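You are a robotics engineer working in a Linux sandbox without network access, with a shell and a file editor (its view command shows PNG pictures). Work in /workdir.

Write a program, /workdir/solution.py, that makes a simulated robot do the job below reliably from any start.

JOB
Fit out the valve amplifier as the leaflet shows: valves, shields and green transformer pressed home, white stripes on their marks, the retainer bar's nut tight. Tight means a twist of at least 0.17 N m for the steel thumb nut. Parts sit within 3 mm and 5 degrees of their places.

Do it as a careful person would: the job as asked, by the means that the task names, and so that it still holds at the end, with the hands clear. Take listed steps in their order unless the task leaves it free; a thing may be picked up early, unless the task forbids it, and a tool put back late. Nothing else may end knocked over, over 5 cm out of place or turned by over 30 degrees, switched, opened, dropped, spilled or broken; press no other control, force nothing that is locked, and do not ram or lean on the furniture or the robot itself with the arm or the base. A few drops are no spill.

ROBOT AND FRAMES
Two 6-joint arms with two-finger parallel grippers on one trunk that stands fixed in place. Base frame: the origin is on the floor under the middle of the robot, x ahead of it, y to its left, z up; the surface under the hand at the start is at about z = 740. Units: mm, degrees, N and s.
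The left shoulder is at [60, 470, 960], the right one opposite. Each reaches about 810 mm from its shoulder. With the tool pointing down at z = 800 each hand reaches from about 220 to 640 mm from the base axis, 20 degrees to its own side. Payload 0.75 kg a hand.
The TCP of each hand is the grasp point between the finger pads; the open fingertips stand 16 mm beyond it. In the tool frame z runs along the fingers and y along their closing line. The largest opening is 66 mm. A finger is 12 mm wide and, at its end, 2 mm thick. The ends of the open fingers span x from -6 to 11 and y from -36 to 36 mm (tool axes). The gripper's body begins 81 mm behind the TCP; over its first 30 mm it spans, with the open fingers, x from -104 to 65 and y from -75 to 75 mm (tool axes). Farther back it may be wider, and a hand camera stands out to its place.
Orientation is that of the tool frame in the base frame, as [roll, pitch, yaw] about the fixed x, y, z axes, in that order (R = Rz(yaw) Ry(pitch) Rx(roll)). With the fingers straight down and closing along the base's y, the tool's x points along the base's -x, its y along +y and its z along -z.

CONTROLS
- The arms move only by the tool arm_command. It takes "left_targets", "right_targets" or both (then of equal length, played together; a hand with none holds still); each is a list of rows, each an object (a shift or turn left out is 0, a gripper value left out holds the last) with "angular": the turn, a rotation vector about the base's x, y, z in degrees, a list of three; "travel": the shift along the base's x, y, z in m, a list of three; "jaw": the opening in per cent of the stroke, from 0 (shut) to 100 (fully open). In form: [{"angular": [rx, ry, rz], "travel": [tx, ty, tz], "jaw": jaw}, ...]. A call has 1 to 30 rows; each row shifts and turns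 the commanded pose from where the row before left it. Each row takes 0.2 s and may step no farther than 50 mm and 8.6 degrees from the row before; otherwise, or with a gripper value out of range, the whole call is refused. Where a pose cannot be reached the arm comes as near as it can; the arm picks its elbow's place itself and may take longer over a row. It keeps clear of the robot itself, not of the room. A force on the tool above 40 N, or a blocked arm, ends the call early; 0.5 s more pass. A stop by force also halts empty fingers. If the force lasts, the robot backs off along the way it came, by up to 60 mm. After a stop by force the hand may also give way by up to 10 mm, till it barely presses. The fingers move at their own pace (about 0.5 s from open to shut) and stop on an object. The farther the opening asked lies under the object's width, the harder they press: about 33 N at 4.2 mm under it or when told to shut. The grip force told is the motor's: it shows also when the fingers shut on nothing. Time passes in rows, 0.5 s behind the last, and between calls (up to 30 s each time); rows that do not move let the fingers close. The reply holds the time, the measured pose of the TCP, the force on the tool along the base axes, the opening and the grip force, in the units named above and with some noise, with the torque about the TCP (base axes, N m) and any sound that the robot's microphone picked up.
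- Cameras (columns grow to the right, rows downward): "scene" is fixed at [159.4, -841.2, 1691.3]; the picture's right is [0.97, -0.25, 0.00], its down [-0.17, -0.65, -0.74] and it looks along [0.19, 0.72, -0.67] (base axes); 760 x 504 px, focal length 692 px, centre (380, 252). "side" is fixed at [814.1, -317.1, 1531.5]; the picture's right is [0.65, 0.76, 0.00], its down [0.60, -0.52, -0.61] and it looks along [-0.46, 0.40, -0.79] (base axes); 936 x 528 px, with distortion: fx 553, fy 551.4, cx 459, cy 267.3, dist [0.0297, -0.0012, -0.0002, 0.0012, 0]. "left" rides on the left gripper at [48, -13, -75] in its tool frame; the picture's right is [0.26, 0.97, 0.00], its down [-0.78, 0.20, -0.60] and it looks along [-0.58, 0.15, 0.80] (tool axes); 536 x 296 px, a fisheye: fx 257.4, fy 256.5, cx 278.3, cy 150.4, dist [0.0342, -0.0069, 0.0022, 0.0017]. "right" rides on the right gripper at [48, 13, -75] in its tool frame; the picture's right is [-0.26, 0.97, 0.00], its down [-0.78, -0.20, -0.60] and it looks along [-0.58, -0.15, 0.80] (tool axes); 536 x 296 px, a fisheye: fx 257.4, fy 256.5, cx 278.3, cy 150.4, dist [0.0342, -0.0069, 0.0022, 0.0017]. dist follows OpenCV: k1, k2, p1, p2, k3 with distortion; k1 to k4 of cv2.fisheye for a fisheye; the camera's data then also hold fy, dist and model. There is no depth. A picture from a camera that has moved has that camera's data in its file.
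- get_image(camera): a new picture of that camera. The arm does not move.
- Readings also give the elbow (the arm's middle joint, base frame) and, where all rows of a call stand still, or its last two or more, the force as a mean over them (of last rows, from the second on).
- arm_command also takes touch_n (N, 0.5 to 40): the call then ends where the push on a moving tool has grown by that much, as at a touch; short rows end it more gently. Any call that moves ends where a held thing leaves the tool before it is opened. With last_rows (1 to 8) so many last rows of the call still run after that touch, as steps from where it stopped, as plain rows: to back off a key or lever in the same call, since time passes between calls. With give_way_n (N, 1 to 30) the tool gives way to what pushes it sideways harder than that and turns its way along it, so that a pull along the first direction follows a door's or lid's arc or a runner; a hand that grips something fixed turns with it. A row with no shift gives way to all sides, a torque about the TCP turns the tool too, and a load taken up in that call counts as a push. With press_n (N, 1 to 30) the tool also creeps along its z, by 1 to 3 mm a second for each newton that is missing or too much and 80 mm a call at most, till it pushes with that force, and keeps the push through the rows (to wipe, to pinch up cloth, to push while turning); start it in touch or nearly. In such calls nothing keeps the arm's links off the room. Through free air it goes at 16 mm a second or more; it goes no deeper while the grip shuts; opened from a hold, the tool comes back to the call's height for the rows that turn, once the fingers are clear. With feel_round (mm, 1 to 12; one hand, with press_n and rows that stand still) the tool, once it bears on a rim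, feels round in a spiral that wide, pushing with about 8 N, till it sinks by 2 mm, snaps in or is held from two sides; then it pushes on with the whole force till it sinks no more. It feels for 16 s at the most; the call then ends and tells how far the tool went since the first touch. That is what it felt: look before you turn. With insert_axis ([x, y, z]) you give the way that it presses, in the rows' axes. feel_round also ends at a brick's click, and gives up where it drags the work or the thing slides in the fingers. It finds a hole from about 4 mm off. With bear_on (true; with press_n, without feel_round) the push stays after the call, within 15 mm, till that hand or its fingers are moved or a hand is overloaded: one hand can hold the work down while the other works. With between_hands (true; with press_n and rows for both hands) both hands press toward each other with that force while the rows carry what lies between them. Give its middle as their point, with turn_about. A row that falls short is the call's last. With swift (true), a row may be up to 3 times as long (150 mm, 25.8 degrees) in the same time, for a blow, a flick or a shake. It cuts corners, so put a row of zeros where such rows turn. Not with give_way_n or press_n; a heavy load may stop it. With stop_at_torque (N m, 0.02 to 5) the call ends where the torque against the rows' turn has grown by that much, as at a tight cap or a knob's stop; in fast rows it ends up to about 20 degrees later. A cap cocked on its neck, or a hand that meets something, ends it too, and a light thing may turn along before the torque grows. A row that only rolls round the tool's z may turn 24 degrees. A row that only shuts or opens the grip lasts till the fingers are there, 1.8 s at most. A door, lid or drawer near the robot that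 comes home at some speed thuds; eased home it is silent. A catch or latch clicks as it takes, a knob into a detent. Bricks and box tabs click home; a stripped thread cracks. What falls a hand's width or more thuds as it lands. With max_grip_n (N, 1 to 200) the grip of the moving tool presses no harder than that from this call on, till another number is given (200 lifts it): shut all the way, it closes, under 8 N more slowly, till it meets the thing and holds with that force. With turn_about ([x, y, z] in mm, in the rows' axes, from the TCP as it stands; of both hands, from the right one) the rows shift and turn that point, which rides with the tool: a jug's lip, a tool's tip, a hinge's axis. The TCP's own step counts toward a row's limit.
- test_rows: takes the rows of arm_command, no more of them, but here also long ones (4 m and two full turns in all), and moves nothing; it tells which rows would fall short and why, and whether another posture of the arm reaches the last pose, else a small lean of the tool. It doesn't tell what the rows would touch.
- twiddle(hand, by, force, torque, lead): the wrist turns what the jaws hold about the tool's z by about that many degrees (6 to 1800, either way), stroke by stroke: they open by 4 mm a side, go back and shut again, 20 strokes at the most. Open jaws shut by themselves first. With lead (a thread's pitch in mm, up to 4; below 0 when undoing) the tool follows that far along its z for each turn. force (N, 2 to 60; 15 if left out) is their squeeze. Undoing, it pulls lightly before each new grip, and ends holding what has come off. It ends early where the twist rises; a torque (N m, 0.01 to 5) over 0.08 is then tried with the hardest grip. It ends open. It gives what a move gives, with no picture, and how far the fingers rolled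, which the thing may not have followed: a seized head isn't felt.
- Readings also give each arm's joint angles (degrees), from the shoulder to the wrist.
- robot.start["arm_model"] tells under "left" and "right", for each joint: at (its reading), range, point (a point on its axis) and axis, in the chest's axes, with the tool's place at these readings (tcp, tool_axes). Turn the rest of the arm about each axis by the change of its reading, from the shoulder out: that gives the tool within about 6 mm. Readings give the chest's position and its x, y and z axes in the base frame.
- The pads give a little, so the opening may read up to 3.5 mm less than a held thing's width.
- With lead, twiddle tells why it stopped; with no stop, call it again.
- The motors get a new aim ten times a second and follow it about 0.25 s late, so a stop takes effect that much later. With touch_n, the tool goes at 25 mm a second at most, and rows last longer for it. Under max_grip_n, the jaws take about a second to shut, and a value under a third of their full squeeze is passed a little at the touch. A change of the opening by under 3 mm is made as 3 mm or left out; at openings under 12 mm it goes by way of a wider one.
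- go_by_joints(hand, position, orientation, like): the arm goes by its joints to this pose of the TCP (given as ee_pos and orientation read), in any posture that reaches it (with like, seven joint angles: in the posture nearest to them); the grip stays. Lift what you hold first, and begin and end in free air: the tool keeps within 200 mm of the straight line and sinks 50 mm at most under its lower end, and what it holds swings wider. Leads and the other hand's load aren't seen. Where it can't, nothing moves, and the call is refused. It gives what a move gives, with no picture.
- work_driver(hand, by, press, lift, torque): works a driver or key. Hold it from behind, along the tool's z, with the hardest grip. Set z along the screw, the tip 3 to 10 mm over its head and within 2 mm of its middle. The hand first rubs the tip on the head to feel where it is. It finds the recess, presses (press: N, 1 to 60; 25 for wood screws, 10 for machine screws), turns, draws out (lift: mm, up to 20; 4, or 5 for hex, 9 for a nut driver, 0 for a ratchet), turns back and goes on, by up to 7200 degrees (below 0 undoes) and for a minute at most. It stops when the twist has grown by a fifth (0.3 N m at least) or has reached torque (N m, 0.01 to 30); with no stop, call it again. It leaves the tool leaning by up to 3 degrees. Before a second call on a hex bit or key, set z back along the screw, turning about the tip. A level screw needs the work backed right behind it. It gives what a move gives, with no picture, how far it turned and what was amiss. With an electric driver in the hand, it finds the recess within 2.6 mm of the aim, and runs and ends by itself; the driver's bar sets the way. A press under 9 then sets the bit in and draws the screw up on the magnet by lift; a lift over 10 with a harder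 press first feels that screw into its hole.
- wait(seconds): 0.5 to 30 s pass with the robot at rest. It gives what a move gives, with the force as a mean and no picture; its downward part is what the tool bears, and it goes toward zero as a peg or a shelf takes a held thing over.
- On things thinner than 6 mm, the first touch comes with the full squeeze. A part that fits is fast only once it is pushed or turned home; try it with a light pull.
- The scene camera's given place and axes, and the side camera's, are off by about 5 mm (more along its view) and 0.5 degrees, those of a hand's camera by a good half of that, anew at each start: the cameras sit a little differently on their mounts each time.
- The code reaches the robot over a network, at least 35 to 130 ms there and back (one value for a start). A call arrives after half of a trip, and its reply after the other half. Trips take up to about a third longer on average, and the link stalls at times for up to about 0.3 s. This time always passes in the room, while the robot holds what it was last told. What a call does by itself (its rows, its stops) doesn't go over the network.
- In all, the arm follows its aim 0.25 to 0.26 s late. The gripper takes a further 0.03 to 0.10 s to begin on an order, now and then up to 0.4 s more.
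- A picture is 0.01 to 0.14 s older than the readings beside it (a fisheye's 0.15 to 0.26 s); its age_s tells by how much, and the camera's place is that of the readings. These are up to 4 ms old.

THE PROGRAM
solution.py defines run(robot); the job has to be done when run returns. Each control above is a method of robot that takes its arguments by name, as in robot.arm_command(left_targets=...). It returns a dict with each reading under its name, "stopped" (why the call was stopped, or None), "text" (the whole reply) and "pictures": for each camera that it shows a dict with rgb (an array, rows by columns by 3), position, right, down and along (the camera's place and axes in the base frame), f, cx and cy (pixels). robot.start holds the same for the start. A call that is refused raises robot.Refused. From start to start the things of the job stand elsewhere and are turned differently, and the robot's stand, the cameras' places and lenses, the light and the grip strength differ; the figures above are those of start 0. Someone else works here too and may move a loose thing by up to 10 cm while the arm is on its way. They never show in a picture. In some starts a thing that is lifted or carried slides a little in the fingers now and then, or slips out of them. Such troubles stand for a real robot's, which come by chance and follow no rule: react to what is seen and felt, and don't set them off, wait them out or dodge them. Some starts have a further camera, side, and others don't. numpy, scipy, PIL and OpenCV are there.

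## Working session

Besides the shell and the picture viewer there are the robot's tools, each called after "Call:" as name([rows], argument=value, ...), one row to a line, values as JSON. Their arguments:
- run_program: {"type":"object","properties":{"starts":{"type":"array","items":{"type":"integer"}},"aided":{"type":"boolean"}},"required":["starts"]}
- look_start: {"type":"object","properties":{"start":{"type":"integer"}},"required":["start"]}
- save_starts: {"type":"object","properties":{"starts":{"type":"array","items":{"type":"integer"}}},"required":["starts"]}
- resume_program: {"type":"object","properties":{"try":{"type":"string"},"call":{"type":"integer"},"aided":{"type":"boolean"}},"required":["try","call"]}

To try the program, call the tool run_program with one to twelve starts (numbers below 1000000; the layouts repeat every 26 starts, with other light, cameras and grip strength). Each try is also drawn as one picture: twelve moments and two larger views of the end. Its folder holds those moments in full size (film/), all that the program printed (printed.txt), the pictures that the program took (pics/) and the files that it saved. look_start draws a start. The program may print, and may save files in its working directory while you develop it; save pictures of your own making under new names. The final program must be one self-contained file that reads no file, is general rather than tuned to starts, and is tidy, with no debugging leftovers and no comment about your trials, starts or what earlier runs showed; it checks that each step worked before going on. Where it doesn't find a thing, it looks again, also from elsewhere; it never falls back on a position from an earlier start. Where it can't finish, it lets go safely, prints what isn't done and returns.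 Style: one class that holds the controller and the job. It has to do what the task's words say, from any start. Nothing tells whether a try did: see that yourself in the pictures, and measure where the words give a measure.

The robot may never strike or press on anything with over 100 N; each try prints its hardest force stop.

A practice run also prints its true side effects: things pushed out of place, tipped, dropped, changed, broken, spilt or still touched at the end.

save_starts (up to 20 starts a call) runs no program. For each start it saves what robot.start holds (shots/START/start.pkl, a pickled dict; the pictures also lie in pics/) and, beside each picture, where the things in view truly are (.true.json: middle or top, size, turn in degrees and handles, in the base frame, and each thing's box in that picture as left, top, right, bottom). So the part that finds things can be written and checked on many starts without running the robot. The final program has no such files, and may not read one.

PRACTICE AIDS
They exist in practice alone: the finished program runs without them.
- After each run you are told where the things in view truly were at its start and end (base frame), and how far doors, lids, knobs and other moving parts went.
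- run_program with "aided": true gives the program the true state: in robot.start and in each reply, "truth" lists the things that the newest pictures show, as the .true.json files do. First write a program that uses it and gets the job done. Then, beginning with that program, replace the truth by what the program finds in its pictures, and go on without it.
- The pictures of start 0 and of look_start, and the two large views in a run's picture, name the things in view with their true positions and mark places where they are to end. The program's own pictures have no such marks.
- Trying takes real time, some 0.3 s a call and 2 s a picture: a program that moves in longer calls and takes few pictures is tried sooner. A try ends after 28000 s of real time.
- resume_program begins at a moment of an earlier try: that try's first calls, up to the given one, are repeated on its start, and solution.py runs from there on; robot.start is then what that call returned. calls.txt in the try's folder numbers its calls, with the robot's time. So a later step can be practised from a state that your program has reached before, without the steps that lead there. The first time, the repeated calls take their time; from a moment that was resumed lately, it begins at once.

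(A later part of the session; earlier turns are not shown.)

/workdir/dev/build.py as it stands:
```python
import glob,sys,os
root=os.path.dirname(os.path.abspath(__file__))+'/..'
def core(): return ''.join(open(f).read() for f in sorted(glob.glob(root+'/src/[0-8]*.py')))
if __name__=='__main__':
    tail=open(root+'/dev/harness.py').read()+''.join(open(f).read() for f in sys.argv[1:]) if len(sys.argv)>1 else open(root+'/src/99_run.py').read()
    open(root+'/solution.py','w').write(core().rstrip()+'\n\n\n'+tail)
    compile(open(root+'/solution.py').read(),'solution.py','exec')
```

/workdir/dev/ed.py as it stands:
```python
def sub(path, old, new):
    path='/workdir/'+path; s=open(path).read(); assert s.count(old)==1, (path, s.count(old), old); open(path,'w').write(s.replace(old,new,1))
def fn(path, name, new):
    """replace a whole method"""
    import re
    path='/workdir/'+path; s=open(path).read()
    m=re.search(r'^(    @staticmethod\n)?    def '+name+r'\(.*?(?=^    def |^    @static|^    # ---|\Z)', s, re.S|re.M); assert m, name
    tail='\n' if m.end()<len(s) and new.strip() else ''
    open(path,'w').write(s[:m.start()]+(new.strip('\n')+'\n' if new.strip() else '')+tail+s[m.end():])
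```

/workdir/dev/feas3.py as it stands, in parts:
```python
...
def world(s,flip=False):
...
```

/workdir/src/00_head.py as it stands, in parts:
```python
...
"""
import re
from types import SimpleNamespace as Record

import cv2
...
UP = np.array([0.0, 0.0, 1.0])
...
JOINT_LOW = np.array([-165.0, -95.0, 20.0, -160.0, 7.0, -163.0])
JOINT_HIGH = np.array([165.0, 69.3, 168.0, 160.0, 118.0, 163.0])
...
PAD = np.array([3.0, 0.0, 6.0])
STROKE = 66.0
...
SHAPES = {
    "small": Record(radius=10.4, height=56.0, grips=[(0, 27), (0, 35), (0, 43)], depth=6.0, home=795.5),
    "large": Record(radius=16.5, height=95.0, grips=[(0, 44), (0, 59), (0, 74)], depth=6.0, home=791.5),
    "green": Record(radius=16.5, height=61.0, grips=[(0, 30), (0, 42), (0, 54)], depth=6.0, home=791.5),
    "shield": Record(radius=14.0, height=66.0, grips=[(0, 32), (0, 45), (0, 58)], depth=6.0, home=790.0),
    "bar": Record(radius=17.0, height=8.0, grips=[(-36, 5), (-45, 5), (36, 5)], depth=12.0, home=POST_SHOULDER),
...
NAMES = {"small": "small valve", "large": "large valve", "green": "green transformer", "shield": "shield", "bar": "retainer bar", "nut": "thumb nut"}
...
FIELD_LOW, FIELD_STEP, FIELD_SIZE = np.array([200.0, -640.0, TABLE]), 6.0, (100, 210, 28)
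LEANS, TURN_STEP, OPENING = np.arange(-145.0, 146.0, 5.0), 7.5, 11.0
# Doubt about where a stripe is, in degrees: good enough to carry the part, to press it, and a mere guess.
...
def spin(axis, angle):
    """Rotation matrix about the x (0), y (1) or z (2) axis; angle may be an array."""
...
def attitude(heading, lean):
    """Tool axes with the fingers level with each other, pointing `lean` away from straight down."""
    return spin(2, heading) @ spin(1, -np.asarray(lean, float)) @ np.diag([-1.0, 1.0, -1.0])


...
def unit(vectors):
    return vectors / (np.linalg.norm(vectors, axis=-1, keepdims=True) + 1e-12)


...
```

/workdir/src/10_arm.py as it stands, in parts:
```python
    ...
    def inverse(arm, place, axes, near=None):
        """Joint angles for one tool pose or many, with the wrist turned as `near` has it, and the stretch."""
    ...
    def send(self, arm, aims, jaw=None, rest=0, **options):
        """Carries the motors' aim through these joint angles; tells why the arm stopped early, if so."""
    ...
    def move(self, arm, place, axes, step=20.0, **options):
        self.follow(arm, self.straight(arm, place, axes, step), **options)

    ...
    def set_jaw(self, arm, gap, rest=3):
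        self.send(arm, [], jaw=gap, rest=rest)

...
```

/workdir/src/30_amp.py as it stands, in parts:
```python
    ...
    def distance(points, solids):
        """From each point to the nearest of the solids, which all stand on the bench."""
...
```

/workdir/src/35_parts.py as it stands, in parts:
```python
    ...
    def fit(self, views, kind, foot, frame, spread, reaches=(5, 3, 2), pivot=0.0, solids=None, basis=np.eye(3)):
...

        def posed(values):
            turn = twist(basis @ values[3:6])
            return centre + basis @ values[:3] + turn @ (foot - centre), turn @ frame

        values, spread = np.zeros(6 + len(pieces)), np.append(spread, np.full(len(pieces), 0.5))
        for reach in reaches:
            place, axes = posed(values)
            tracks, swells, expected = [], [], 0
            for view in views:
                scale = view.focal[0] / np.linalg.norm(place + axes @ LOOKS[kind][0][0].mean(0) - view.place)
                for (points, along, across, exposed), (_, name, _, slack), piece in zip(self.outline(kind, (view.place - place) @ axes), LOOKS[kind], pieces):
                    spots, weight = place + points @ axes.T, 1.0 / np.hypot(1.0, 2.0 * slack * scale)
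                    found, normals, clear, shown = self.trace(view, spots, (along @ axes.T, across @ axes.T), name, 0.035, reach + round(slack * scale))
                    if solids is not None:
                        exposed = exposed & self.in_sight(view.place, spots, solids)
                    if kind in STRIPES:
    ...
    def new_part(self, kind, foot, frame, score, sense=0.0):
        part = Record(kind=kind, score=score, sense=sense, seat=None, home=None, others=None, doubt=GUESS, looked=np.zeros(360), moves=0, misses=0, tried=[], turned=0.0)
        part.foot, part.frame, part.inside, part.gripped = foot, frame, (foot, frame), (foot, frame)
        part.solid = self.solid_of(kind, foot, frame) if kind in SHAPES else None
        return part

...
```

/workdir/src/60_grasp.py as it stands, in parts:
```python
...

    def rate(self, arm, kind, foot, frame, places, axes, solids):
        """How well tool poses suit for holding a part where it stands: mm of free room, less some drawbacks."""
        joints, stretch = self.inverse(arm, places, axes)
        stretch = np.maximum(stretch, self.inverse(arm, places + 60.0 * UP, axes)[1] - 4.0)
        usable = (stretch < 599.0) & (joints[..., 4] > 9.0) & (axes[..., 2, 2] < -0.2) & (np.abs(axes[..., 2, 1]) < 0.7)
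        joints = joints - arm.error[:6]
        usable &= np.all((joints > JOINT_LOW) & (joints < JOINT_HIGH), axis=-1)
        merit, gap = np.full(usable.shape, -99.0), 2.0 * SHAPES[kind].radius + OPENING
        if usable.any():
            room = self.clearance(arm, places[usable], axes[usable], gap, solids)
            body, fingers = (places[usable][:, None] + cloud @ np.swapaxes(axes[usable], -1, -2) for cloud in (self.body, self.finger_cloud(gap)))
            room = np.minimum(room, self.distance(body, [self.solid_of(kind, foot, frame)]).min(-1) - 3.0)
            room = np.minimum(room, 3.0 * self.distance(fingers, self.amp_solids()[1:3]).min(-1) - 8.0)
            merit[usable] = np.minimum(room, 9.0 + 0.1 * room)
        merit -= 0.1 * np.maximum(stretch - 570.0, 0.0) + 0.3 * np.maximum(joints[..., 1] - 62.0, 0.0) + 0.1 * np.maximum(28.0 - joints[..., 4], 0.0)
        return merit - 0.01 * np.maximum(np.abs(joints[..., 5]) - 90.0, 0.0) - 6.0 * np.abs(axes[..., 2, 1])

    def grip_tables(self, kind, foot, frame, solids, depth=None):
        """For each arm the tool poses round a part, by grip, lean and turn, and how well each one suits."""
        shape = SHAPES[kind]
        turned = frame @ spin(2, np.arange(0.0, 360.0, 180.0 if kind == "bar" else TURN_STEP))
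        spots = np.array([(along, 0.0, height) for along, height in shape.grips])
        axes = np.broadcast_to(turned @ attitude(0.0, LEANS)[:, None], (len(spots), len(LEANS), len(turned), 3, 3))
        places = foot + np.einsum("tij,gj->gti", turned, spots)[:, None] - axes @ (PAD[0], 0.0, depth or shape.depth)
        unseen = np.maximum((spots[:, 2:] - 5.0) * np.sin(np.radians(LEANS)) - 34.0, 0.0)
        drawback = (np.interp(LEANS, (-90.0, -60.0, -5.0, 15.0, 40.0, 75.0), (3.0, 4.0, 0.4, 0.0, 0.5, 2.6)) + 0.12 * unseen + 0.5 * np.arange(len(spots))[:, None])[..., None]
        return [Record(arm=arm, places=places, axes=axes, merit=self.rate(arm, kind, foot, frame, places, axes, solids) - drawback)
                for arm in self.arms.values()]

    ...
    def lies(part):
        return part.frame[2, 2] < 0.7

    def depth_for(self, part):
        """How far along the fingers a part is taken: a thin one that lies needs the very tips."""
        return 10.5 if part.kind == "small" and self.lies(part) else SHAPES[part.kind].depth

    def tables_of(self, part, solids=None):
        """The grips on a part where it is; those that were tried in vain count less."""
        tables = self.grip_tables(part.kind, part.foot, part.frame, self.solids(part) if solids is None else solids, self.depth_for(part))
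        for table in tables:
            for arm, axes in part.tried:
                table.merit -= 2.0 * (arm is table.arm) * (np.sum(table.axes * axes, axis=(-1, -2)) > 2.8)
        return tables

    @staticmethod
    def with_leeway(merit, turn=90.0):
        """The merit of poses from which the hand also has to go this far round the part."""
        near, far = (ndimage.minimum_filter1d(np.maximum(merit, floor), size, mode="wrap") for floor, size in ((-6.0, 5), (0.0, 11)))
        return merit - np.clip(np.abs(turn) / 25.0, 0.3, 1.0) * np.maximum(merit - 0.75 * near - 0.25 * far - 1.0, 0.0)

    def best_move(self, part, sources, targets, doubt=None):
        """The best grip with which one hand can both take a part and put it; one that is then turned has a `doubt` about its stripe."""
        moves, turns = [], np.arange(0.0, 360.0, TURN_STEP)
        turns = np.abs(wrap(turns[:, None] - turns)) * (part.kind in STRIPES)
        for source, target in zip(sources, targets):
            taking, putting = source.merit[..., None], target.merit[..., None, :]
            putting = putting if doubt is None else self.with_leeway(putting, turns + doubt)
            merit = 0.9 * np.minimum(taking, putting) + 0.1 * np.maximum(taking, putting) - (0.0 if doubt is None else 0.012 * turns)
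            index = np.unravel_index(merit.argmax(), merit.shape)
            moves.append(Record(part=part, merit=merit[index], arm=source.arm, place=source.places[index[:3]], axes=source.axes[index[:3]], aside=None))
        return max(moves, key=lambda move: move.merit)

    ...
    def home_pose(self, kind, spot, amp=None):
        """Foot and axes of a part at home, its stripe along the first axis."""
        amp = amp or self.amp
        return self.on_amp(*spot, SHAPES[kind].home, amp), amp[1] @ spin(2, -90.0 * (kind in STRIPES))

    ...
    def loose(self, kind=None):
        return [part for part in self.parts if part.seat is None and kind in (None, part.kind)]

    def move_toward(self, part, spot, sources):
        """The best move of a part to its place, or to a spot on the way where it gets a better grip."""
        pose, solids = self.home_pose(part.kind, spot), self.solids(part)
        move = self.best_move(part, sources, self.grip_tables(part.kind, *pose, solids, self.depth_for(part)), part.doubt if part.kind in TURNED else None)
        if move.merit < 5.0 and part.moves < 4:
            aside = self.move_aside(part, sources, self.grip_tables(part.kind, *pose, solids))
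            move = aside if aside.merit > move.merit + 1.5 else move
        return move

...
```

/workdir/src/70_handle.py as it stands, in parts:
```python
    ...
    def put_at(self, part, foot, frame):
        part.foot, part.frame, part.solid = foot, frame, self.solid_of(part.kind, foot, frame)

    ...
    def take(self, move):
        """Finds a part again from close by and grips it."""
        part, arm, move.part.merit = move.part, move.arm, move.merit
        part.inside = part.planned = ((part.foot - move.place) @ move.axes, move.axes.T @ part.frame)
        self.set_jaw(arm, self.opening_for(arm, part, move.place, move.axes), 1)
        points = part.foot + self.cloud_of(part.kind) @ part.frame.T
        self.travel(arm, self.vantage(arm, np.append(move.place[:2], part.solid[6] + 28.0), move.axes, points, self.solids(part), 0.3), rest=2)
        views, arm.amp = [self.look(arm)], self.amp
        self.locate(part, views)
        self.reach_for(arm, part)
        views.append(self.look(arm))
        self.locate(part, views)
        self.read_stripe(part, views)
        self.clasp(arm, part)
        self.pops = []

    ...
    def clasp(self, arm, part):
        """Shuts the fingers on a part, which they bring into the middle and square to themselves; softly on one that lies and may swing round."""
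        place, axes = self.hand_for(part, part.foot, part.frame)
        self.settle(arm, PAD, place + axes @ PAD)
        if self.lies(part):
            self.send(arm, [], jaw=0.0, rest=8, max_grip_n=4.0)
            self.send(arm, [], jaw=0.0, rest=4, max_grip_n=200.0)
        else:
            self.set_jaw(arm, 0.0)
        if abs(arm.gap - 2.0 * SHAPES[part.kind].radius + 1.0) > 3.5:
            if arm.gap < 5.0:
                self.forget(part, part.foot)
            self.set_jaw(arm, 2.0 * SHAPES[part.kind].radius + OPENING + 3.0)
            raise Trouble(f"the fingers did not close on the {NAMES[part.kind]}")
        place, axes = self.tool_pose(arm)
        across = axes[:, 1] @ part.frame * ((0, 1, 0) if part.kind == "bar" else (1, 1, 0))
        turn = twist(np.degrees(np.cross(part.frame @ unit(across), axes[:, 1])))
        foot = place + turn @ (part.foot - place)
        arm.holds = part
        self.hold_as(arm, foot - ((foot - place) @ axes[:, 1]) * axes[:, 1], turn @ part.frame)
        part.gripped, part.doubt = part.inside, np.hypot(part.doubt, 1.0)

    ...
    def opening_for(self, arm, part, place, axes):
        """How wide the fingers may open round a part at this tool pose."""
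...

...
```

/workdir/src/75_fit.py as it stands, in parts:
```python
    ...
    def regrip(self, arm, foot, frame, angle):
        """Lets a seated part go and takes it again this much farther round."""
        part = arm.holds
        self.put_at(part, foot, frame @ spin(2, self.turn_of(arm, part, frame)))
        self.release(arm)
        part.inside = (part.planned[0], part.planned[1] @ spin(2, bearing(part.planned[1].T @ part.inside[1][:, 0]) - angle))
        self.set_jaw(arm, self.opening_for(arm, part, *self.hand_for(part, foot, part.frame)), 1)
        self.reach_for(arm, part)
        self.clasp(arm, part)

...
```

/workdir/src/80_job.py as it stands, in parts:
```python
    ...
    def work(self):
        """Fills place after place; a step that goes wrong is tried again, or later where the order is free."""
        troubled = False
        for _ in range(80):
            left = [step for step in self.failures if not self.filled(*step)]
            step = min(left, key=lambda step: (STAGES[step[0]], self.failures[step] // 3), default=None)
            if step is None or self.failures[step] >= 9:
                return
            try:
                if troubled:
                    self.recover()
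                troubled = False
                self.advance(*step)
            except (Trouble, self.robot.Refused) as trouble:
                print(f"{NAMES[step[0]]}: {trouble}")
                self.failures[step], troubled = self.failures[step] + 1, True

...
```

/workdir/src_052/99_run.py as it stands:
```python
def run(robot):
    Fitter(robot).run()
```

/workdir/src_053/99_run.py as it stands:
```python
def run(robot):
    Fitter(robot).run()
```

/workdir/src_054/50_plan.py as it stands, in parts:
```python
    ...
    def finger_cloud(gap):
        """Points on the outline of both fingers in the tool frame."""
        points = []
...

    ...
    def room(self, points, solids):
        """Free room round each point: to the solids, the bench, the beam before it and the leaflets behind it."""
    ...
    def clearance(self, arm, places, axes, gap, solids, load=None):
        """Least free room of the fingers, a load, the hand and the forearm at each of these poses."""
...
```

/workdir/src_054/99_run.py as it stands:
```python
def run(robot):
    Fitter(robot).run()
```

```bash
cd /workdir/dev; export PYTHONPATH=$PYTHONPATH:.; cat > /tmp/p4.py <<'EOF'
from ed import *
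sub('src/00_head.py','LEANS, TURN_STEP, OPENING = np.arange(-145.0, 146.0, 5.0), 7.5, 11.0','LEANS, TURN_STEP, OPENING, OFF_CENTRE = np.arange(-145.0, 146.0, 5.0), 7.5, 11.0, 16.0')
sub('src/60_grasp.py','def rate(self, arm, kind, foot, frame, places, axes, solids):','def rate(self, arm, kind, foot, frame, places, axes, solids, across=0.0):')
sub('src/60_grasp.py','2.0 * SHAPES[kind].radius + OPENING\n        if usable','2.0 * (SHAPES[kind].radius + abs(across)) + OPENING\n        if usable')
sub('src/60_grasp.py','def grip_tables(self, kind, foot, frame, solids, depth=None):','def grip_tables(self, kind, foot, frame, solids, depth=None, across=0.0):')
sub('src/60_grasp.py','- axes @ (PAD[0], 0.0, depth or shape.depth)','- axes @ (PAD[0], across, depth or shape.depth)')
sub('src/60_grasp.py','places, axes, solids) - drawback)','places, axes, solids, across) - drawback)')
fn('src/60_grasp.py','tables_of','''
    def tables_of(self, part, solids=None):
        """The grips on a part where it is; those that were tried in vain count less. In a tight spot, one finger may sweep the nut to the middle."""
        solids = self.solids(part) if solids is None else solids
        tables = self.grip_tables(part.kind, part.foot, part.frame, solids, self.depth_for(part))
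        tight = part.kind == "nut" and not part.seat and max(table.merit.max() for table in tables) < 0.0
        for across, turn in product((-OFF_CENTRE, OFF_CENTRE), TURN_STEP * np.arange(3) / 3) if tight else ():
            for table, other in zip(tables, self.grip_tables(part.kind, part.foot, part.frame @ spin(2, turn), solids, None, across)):
                better = other.merit > table.merit + 1.0
                table.axes = np.where(better[..., None, None], other.axes, table.axes)
                table.places, table.merit = np.where(better[..., None], other.places, table.places), np.where(better, other.merit, table.merit)
        for table in tables:
            for arm, axes in part.tried:
                table.merit -= 2.0 * (arm is table.arm) * (np.sum(table.axes * axes, axis=(-1, -2)) > 2.8)
        return tables
''')
sub('src/00_head.py','import re\n','import re\nfrom itertools import product\n')
sub('src/60_grasp.py','''moves.append(Record(part=part, merit=merit[index], arm=source.arm, place=source.places[index[:3]], axes=source.axes[index[:3]], aside=None))''',
'''moves.append(Record(part=part, merit=merit[index], putting=target.merit[index[:2] + index[3:]], arm=source.arm,
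                                place=source.places[index[:3]], axes=source.axes[index[:3]], aside=None))''')
sub('src/60_grasp.py','move = aside if aside.merit > move.merit + 1.5 else move','move = aside if aside.merit > move.merit + (1.5 if move.putting > 2.0 else 0.5) else move')
sub('src/70_handle.py','''        self.set_jaw(arm, self.opening_for(arm, part, move.place, move.axes), 1)
''','''        self.set_jaw(arm, STROKE if abs(part.inside[0][1]) > OFF_CENTRE / 2 else self.opening_for(arm, part, move.place, move.axes), 1)
''')
sub('src/70_handle.py','''softly on one that lies and may swing round."""''','''softly where it may swing or slide far."""''')
sub('src/70_handle.py','''        if self.lies(part):
            self.send(arm, [], jaw=0.0, rest=8''','''        if self.lies(part) or abs(part.inside[0][1]) > OFF_CENTRE / 2:
            self.send(arm, [], jaw=0.0, rest=8''')
sub('src/75_fit.py','part.inside = (part.planned[0], part.planned[1] @','part.inside = (part.planned[0] * (1, 0, 1), part.planned[1] @')
sub('src/80_job.py','''            except (Trouble, self.robot.Refused) as trouble:
                print(f"{NAMES''','''            except (Trouble, ValueError, self.robot.Refused) as trouble:
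                print(f"{NAMES''')
sub('src/35_parts.py','tracks, swells, expected = [], [], 0','tracks, swells, expected = [], [], 0')
EOF
python3 /tmp/p4.py; grep -n "def edge_misses" -A12 ../src/20_see.py;  grep -n "def adjust" -A22 ../src/20_see.py; python3 build.py e18.py
```

```text
152:    def edge_misses(self, tracks, place, axes):
153-        """By how many pixels the outline points of a thing at this pose miss the edges found for them."""
154-        return np.concatenate([np.sum((self.project(view, place + points @ axes.T) - found) * normals, axis=1) for view, points, found, normals in tracks])
155-
156-    @staticmethod
157-    def adjust(misfit, start, mean, spread, noise, rounds=3):
158-        """Robust least squares with a prior; gives the values, the data's information and the misfits."""
159-        values = np.array(start, float)
160-        for _ in range(rounds):
161-            misses = misfit(values)
162-            slopes = np.column_stack([(misfit(values + step) - misses) / 0.01 for step in 0.01 * np.eye(len(values))])
163-            change = np.zeros(len(values))
164-            for _ in range(4):
157:    def adjust(misfit, start, mean, spread, noise, rounds=3):
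158-        """Robust least squares with a prior; gives the values, the data's information and the misfits."""
159-        values = np.array(start, float)
160-        for _ in range(rounds):
161-            misses = misfit(values)
162-            slopes = np.column_stack([(misfit(values + step) - misses) / 0.01 for step in 0.01 * np.eye(len(values))])
163-            change = np.zeros(len(values))
164-            for _ in range(4):
165-                weights = 1.0 / (noise ** 2 + (misses + slopes @ change) ** 2 / 2.0)
166-                information = slopes.T @ (slopes * weights[:, None])
167-                change = np.linalg.solve(information + np.diag(spread ** -2.0), (mean - values) / spread ** 2 - slopes.T @ (weights * misses))
168-            values = values + change
169-        return values, information, misfit(values)
170-
```

Call:
resume_program(try="047_start29", call=616, aided=true)

```text
start 29: the program ran to its end; ended at 1426 s after 310 calls; force stops 0; side effects: none; picture: runs/060_start29/film.png
truly, at the start (base frame, mm): valve amplifier middle [502.0, 114.0, 822.0], turned -89.0 degrees; retainer bar middle [335.0, -82.0, 756.0], turned -85.0 degrees; large valve middle [310.0, 113.0, 787.0], turned -59.0 degrees; large valve middle [341.0, -179.0, 787.0], turned 90.0 degrees; small valve middle [651.0, -103.0, 768.0], turned 14.0 degrees; small valve middle [640.0, 157.0, 782.0], turned 90.0 degrees; small valve middle [678.0, -163.0, 768.0], turned 33.0 degrees; green transformer middle [656.0, -10.0, 770.0], turned -88.0 degrees; valve shield middle [348.0, 191.0, 773.0], turned 162.0 degrees; valve shield middle [363.0, 247.0, 773.0], turned 140.0 degrees; valve shield middle [370.0, 15.0, 773.0], turned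 42.0 degrees; steel thumb nut middle [635.0, 158.0, 747.0], turned 36.0 degrees; wooden rest middle [335.0, -82.0, 746.0], turned 5.0 degrees; valve rack middle [518.0, -81.0, 751.0], turned -90.0 degrees; mixer faceplate middle [515.0, -275.0, 751.0], turned -88.0 degrees; short cream block middle [380.0, 313.0, 752.0], turned -90.0 degrees
truly, at the end (base frame, mm): valve amplifier middle [502.0, 114.0, 822.0], turned -89.0 degrees; retainer bar middle [543.0, 79.0, 888.0], turned -89.0 degrees; large valve middle [542.0, 115.0, 840.0], turned -89.0 degrees; large valve middle [543.0, 41.0, 840.0], turned -89.0 degrees; small valve middle [460.0, 87.0, 824.0], turned -74.0 degrees; green transformer middle [461.0, 33.0, 823.0], turned -88.0 degrees; valve shield middle [458.0, 191.0, 823.0], turned 78.0 degrees; valve shield middle [459.0, 139.0, 823.0], turned 166.0 degrees; valve shield middle [460.0, 87.0, 823.0], turned 34.0 degrees; steel thumb nut middle [542.0, 78.0, 899.0], turned -90.0 degrees; teal block middle [460.0, 387.0, 777.0], turned -98.0 degrees; short cream block middle [380.0, 387.0, 752.0], turned -97.0 degrees; tall brown block middle [540.0, 387.0, 790.0], turned -97.0 degrees; orange block middle [460.0, 313.0, 765.0], turned -94.0 degrees; short cream block middle [380.0, 313.0, 752.0], turned -90.0 degrees; open mixer middle [525.0, -490.0, 770.0], turned -90.0 degrees
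100.0 turn -11.8 off [-0.,0.3,-0.4] Tz 0.07
  #746 settle(1) MISS [-0.6,0.3,-2.5]
  #748 regrip(9) 100 gap 24.2
  #749 swivel(1) -100.0 turn -111.3 off [-0.2,-0.3,-0.3] Tz 0.18
  #757 regrip(8) 96 gap 24.3
  #758 swivel(1) -96.0 turn 153.2 off [0.1,-0.,-0.] Tz 0.20
  #768 regrip(10) 96 gap 24.5
  #769 swivel(1) -96.0 turn 56.9 off [-0.1,-0.2,-0.2] Tz 0.23
  #777 regrip(8) 96 gap 24.3
  #778 swivel(1) -96.0 turn -39.1 off [0.,-0.,-0.3] Tz 0.17
  #786 regrip(8) 96 gap 23.7
  #787 swivel(1) -96.0 turn -135.7 off [-0.1,0.2,-0.4] Tz 0.19
  #795 regrip(8) 100 gap 23.7
  #796 swivel(1) -100.0 turn 124.1 off [-0.,-0.5,-0.2] Tz 0.18
  #807 regrip(11) 96 gap 23.7
  #808 swivel(1) -96.0 turn 27.6 off [0.1,-0.1,-0.2] Tz 0.17
  #819 regrip(11) 100 gap 24.0
  #820 swivel(1) -100.0 turn -72.1 off [0.,1.7,-0.6] Tz 0.21
  #832 regrip(12) 100 gap 24.0
  #833 swivel(1) -100.0 turn -172.2 off [-0.3,-0.1,-0.1] Tz 0.19
  #842 regrip(9) 100 gap 24.0
  #843 swivel(1) -100.0 turn 87.6 off [0.,0.3,-0.1] Tz 0.18
  #853 settle(3) MISS [-0.8,1.,0.]
  #854 regrip(11) 100 gap 24.2
  #855 swivel(1) -100.0 turn -12.6 off [-0.1,0.1,-0.2] Tz 0.18
  #863 regrip(8) 100 gap 24.5
  #864 swivel(1) -100.0 turn -113.0 off [0.,-0.3,-0.2] Tz 0.06
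  #873 regrip(9) 100 gap 24.2
  #874 swivel(1) -100.0 turn 147.2 off [0.3,-0.4,-0.7] Tz 0.16
  #883 regrip(9) 100 gap 22.9
  #884 swivel(1) -100.0 turn 46.9 off [-0.3,-0.1,-0.4] Tz 0.20
  #892 regrip(8) 100 gap 23.8
  #893 swivel(1) -100.0 turn -53.3 off [0.3,-0.5,-0.2] Tz 0.22
  #902 regrip(9) 96 gap 23.7
  #903 swivel(1) -92.0 turn -144.1 off [-0.3,0.3,-0.3] Tz 0.43
  #916 regrip(13) 92 gap 22.9
  swivel raised: the left arm was stopped: stopped in row 3 (left hand): the torque grew by the amount asked; the commanded pose is now the measured one
  #917 stroke(1) STOP stopped in row 3 (left hand): the torque grew by the amount asked; the commanded pose is now the measured one turned -9 -92.0 turn -152.7 off [-0.1,0.1,-0.2] Tz -0.17
  swivel raised: the left arm was stopped: stopped in row 3 (left hand): the torque grew by the amount asked; the commanded pose is now the measured one
  #918 stroke(1) STOP stopped in row 3 (left hand): the torque grew by the amount asked; the commanded pose is now the measured one turned -1 -84.0 turn -154.1 off [-0.7,0.1,-0.6] Tz -0.02
  #921 advance(282) state vaam:822/-89 reba:888/-89 lava:840/-89 lava:840/-89 smva:824 grtr:823/-88 vash:823 vash:823 vash:823 stnu:899
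dump m2 call 921 t 1419.1
END {} left [] real 777 cpu 8
```

```bash
cd /workdir/dev; export PYTHONPATH=$PYTHONPATH:.; cat > t55.py <<'EOF'
from feas3 import *
F=world(6); n=[p for p in F.loose('small') if p.foot[0]>550][0]; print(n.foot,n.frame[:,2])
so=F.solids(*F.loose())
H,L,T=[a.ravel() for a in np.meshgrid(np.arange(-180,180,5.),np.arange(-65,66,5.),np.arange(-40,41,10.))]
axes=spin(2,H)@spin(0,T)@attitude(0.,L); skew=np.degrees(np.arcsin(np.abs(axes[:,:,1]@n.frame[:,2])))
F.finger_cloud=lambda gap: np.array([[0,0,-40.]])
for h in (14,27):
 for arm in F.arms.values():
  for lo,hi in ((0,8),(8,18),(18,30),(30,45),(45,90)):
    P=n.foot+h*n.frame[:,2]+2*UP-axes@(3,0,13); j,s=F.inverse(arm,P,axes); ok=(s<602)&(j[:,4]>9)&np.all((j>JOINT_LOW)&(j<JOINT_HIGH),1)&(skew>=lo)&(skew<hi)
    if not ok.any(): continue
    r=F.clearance(arm,P[ok],axes[ok],30,so); k=r.argmax(); i=np.flatnonzero(ok)[k]
    print(h,arm.side,'skew %.0f room %.1f'%(skew[i],r[k]),'head',H[i],'lean',L[i],'tilt',T[i],'%.0f'%s[i])
EOF
time python3 t55.py
```

```text
[583.43  -0.14 750.  ] [ 0.98 -0.17  0.  ]
14 left skew 0 room -12.8 head -10.0 lean 45.0 tilt -10.0 580
14 left skew 9 room -16.8 head 0.0 lean 35.0 tilt -20.0 588
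14 left skew 29 room -17.3 head -40.0 lean 40.0 tilt 10.0 584
14 left skew 40 room -18.3 head -50.0 lean 40.0 tilt 0.0 584
14 left skew 49 room -9.7 head -90.0 lean 15.0 tilt 40.0 585
14 right skew 4 room 6.9 head -15.0 lean 20.0 tilt 30.0 591
14 right skew 9 room 7.9 head 0.0 lean 35.0 tilt 20.0 585
14 right skew 29 room 13.5 head 20.0 lean 35.0 tilt 10.0 591
14 right skew 34 room 13.5 head 25.0 lean 35.0 tilt 10.0 590
14 right skew 59 room 13.5 head 50.0 lean 35.0 tilt -10.0 590
27 left skew 5 room -18.7 head -15.0 lean 50.0 tilt -10.0 577
27 left skew 10 room -22.2 head -20.0 lean 45.0 tilt -10.0 582
27 left skew 29 room -25.6 head -40.0 lean 45.0 tilt 10.0 582
27 left skew 42 room -22.6 head -55.0 lean 40.0 tilt 20.0 585
27 left skew 50 room -19.6 head -95.0 lean 20.0 tilt 40.0 584
27 right skew 0 room 1.2 head 170.0 lean -25.0 tilt -30.0 589
27 right skew 9 room -0.1 head 0.0 lean 40.0 tilt 20.0 585
27 right skew 19 room 7.9 head 10.0 lean 35.0 tilt 20.0 588
27 right skew 34 room 5.1 head 25.0 lean 40.0 tilt 10.0 585
27 right skew 45 room 9.7 head 35.0 lean 40.0 tilt 0.0 588
real	0m1.012s
user	0m1.060s
sys	0m0.092s
```

```bash
cd /workdir/dev; export PYTHONPATH=$PYTHONPATH:.; cat > t56.py <<'EOF'
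from feas3 import *
F=world(6); n=[p for p in F.loose('small') if p.foot[0]>550][0]; foot=n.foot.copy(); print(F.fixtures[1], F.distance(n.foot+np.outer([0,10,27,45,56],n.frame[:,2]),F.fixtures))
F.parts=[n]
for k,q in (('large',(74.,41.)),('green',(80.,-41.))):
    p=F.new_part(k,*F.home_pose(k,q),1.); p.seat=p.home=q; F.parts.append(p)
SHAPES['small'].grips=[(0,15),(0,21),(0,27)]
way=unit(np.cross(UP,n.frame[:,2]))
for sh in (0,10,14,20,28):
    F.put_at(n,foot+sh*way,n.frame); T=F.tables_of(n)
    out=[]
    for g in range(3):
        t=T[1]; i=np.unravel_index(t.merit[g].argmax(),t.merit[g].shape); a=t.axes[g][i]
        out.append('%.1f (lean %d roll %.0f s%.0f)'%(t.merit[g].max()+.5*g,LEANS[i[0]],np.degrees(np.arcsin(a[2,1])),F.inverse(t.arm,t.places[g][i],a)[1]))
    print(sh,*out,'left %.1f'%T[0].merit.max())
EOF
time python3 t56.py; grep "take_stock" ../runs/052_start32/printed.txt
```

```text
[528. -61. -98.  55. 105.   0. 762.] [12.98 12.63 12.04 11.41 11.03]
0 -23.6 (lean 115 roll 30 s585) -24.8 (lean 120 roll 30 s583) -25.4 (lean 130 roll 30 s579) left -25.3
10 -22.6 (lean 125 roll 30 s583) -25.5 (lean 115 roll 38 s582) -26.4 (lean -115 roll -38 s584) left -25.0
14 -23.2 (lean 115 roll 38 s581) -26.3 (lean -115 roll -38 s583) -30.3 (lean -120 roll -38 s582) left -26.7
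20 -26.4 (lean -115 roll -38 s584) -109.3 (lean 125 roll 38 s581) -109.9 (lean 125 roll 38 s584) left -28.9
28 -109.8 (lean 125 roll 38 s584) -110.4 (lean 125 roll 38 s587) -110.9 (lean 125 roll 45 s579) left -30.7
  #67 take_stock(0) bar[341.,-127.,750.]1.04 green[448.,-85.,751.]1.16 large[313.,39.,740.]1.10 large[647.,59.,740.]0.84 shield[404.,72.,739.]1.21 shield[351.,181.,739.]1.11 shield[370.,257.,739.]1.07 small[379.,-140.,750.]0.81 small[377.,-6.,751.]0.80 small[583.,-8.,752.]0.80 nut[362.,22.,738.]1.04
real	0m0.664s
user	0m0.797s
sys	0m0.056s
```

```bash
cd /workdir/dev; export PYTHONPATH=$PYTHONPATH:.; cat > t56.py <<'EOF'
from feas3 import *
F=world(6); n=[p for p in F.loose('small') if p.foot[0]>550][0]; foot=n.foot.copy()
F.parts=[n]
SHAPES['small'].grips=[(0,15),(0,21),(0,27)]
way=unit(np.cross(UP,n.frame[:,2])); so=F.solids(n)
for sh in (0,10,14,20,28):
    F.put_at(n,foot+sh*way,n.frame); T=F.tables_of(n)
    out=[]
    for g in range(3):
        t=T[1]; i=np.unravel_index(t.merit[g].argmax(),t.merit[g].shape); a=t.axes[g][i]; P=t.places[g][i]
        out.append('%.1f (lean %d roll %.0f s%.0f f%.0f b%.0f)'%(t.merit[g].max()+.5*g,LEANS[i[0]],np.degrees(np.arcsin(a[2,1])),F.inverse(t.arm,P,a)[1],F.room(P+F.finger_cloud(32)@a.T,so).min(),F.room(P+F.body@a.T,so).min()))
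    print(sh,*out,'left %.1f'%T[0].merit.max())
EOF
time python3 t56.py
```

```text
0 -23.6 (lean 115 roll 30 s585 f-15 b5) -24.8 (lean 120 roll 30 s583 f-16 b2) -25.4 (lean 130 roll 30 s579 f-17 b-7) left -25.3
10 -22.6 (lean 125 roll 30 s583 f-14 b-3) -25.5 (lean 115 roll 38 s582 f-16 b-8) -26.4 (lean -115 roll -38 s584 f-15 b-10) left -25.0
14 -23.2 (lean 115 roll 38 s581 f-13 b-8) -26.3 (lean -115 roll -38 s583 f-14 b-10) -30.3 (lean -120 roll -38 s582 f-15 b-13) left -26.7
20 -26.4 (lean -115 roll -38 s584 f-11 b-10) -109.3 (lean 125 roll 38 s581 f-13 b-15) -109.9 (lean 125 roll 38 s584 f-13 b-15) left -28.9
28 -109.8 (lean 125 roll 38 s584 f-9 b-15) -110.4 (lean 125 roll 38 s587 f-10 b-15) -110.9 (lean 125 roll 45 s579 f-13 b-27) left -30.7
real	0m0.782s
user	0m0.907s
sys	0m0.061s
```

```bash
cd /workdir; python3 dev/build.py; wc -l solution.py; python3 -c "import ast;ast.parse(open('solution.py').read())"; head -80 solution.py
```

```text
2213 solution.py
"""Fits out the valve amplifier with two soft arms and their hand cameras.

Lengths are in mm, angles in degrees.  The arms are calibrated on the amplifier
itself, and all places are kept in that calibrated frame.
"""
import re
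from itertools import product
from types import SimpleNamespace as Record

import cv2
import numpy as np
from scipy import ndimage
from scipy.spatial.transform import Rotation

SIDES = ("left", "right")
UP = np.array([0.0, 0.0, 1.0])
TABLE = 740.0

# The arms: link lengths, joint ranges, friction band (half, degrees), stiffness (N m a degree),
# sag (degrees for each m of the hand's lever) and the middle of the pads in the tool frame.
UPPER_ARM, FOREARM, HAND, ELBOW_BEND = 305.94, 300.0, 200.0, 11.31
JOINT_LOW = np.array([-165.0, -95.0, 20.0, -160.0, 7.0, -163.0])
JOINT_HIGH = np.array([165.0, 69.3, 168.0, 160.0, 118.0, 163.0])
FRICTION = np.array([0.14, 1.07, 0.41, 0.17, 0.18, 0.17])
STIFFNESS = np.array([2.5, 2.6, 6.0, 0.6, 0.8, 0.5])
RUN_UP = np.array([0.6, 0.0, 0.0, 1.2, 1.2, 0.0])
FELT, SHOULDER_ZERO = np.array([False, True, True, False, False, False]), 0.3
SAG = np.array([0.0, 2.06, 0.57, 3.0, 2.6, 0.0])
PAD = np.array([3.0, 0.0, 6.0])
STROKE = 66.0
# The front and the top of the beam that carries the arms.
BEAM_FRONT, BEAM_TOP = 184.0, 840.0

# Outline of a fingertip as its camera sees it, in tool axes, y from the pad.
FINGER_OUTLINE = np.array([[13.7, 14.45, -12.0], [7.7, 3.45, 16.0], [7.7, 0.0, 16.0], [-1.5, 0.0, 16.0], [-14.6, 3.6, -20.0]])
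# Cross sections of a finger: z, x from and to, y from and to.
FINGER_SECTIONS = np.array([[16, -2, 10, 0, 2], [0, -8, 12, 1, 8], [-20, -17, 17, 3, 18], [-45, -27, 29, 5, 25], [-66, -20, 20, 6, 25]], float)
# The rest of the hand as boxes: x, y and z from and to.
HAND_BOXES = np.array([(-20, 20, -76, 76, -95, -68), (-38, 20, -27, 27, -130, -95), (-112, -55, -30, 30, -130, -90),
                       (-55, -38, -20, 20, -130, -105), (20, 62, -24, 24, -92, -70), (-30, 30, -30, 30, -215, -130)], float)

# The amplifier in its own frame: x along the rows of sockets, the marks point to -y.
DECK, DECK_HALF, RIM = 790.0, np.array([111.7, 74.5]), 802.0
SOCKETS = {"green": [(80.0, -41.0)], "large": [(74.0, 41.0), (0.0, 41.0)], "small": [(26.0, -41.0), (-26.0, -41.0), (-78.0, -41.0)]}
RINGS = {"green": (9.8, 17.5), "large": (9.8, 17.5), "small": (6.3, 11.7)}
POST, POST_SHOULDER, POST_TOP = (37.0, 41.0), 884.0, 905.0
PITCH, NUT_RUN, TIGHT = 1.0, 6.0, 0.28
# The mains transformer: its middle, and its core and end bells as half sizes, corner radius and top.
MAINS, MAINS_CORE, MAINS_BELLS = (-77.0, 41.0), (30.5, 19.0, 0.0, 850.0), (18.5, 25.0, 5.0, 842.0)

# The parts: radius, height, where the pads may take them (along the heading, above the foot),
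# how far along the fingers, and the height of the foot at home.
SHAPES = {
    "small": Record(radius=10.4, height=56.0, grips=[(0, 27), (0, 35), (0, 43)], depth=6.0, home=795.5),
    "large": Record(radius=16.5, height=95.0, grips=[(0, 44), (0, 59), (0, 74)], depth=6.0, home=791.5),
    "green": Record(radius=16.5, height=61.0, grips=[(0, 30), (0, 42), (0, 54)], depth=6.0, home=791.5),
    "shield": Record(radius=14.0, height=66.0, grips=[(0, 32), (0, 45), (0, 58)], depth=6.0, home=790.0),
    "bar": Record(radius=17.0, height=8.0, grips=[(-36, 5), (-45, 5), (36, 5)], depth=12.0, home=POST_SHOULDER),
    "nut": Record(radius=12.0, height=14.0, grips=[(0, 11.0)], depth=12.0, home=POST_SHOULDER + 8.0),
}
NAMES = {"small": "small valve", "large": "large valve", "green": "green transformer", "shield": "shield", "bar": "retainer bar", "nut": "thumb nut"}
COUNTS = {"green": 1, "large": 2, "small": 3, "shield": 3, "bar": 1, "nut": 1}
STAGES = {"green": 0, "large": 0, "small": 0, "shield": 1, "bar": 2, "nut": 3}
BAR_HALF, BAY_HALF = 56.0, 215.0
# A part that lies: the middle of its body, and where its two ends differ, along it from there and across.
MIDDLES = {"small": 27.0, "large": 50.0, "green": 36.0}
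ENDS = {"small": (np.linspace(17.5, 22.0, 4), np.linspace(-5.0, 5.0, 5)), "green": (np.linspace(28.0, 34.0, 5), np.linspace(-10.0, 10.0, 15))}
FIELD_LOW, FIELD_STEP, FIELD_SIZE = np.array([200.0, -640.0, TABLE]), 6.0, (100, 210, 28)
LEANS, TURN_STEP, OPENING, OFF_CENTRE = np.arange(-145.0, 146.0, 5.0), 7.5, 11.0, 16.0
# Doubt about where a stripe is, in degrees: good enough to carry the part, to press it, and a mere guess.
SURE, FAIR, GUESS = 2.3, 6.0, 45.0
# The parts that are turned in their seats, and by how much at the least.
TURNED = {"green": SURE, "large": SURE, "nut": 90.0}


class Trouble(Exception):
    """A step did not work out; the message says which."""


def spin(axis, angle):
```

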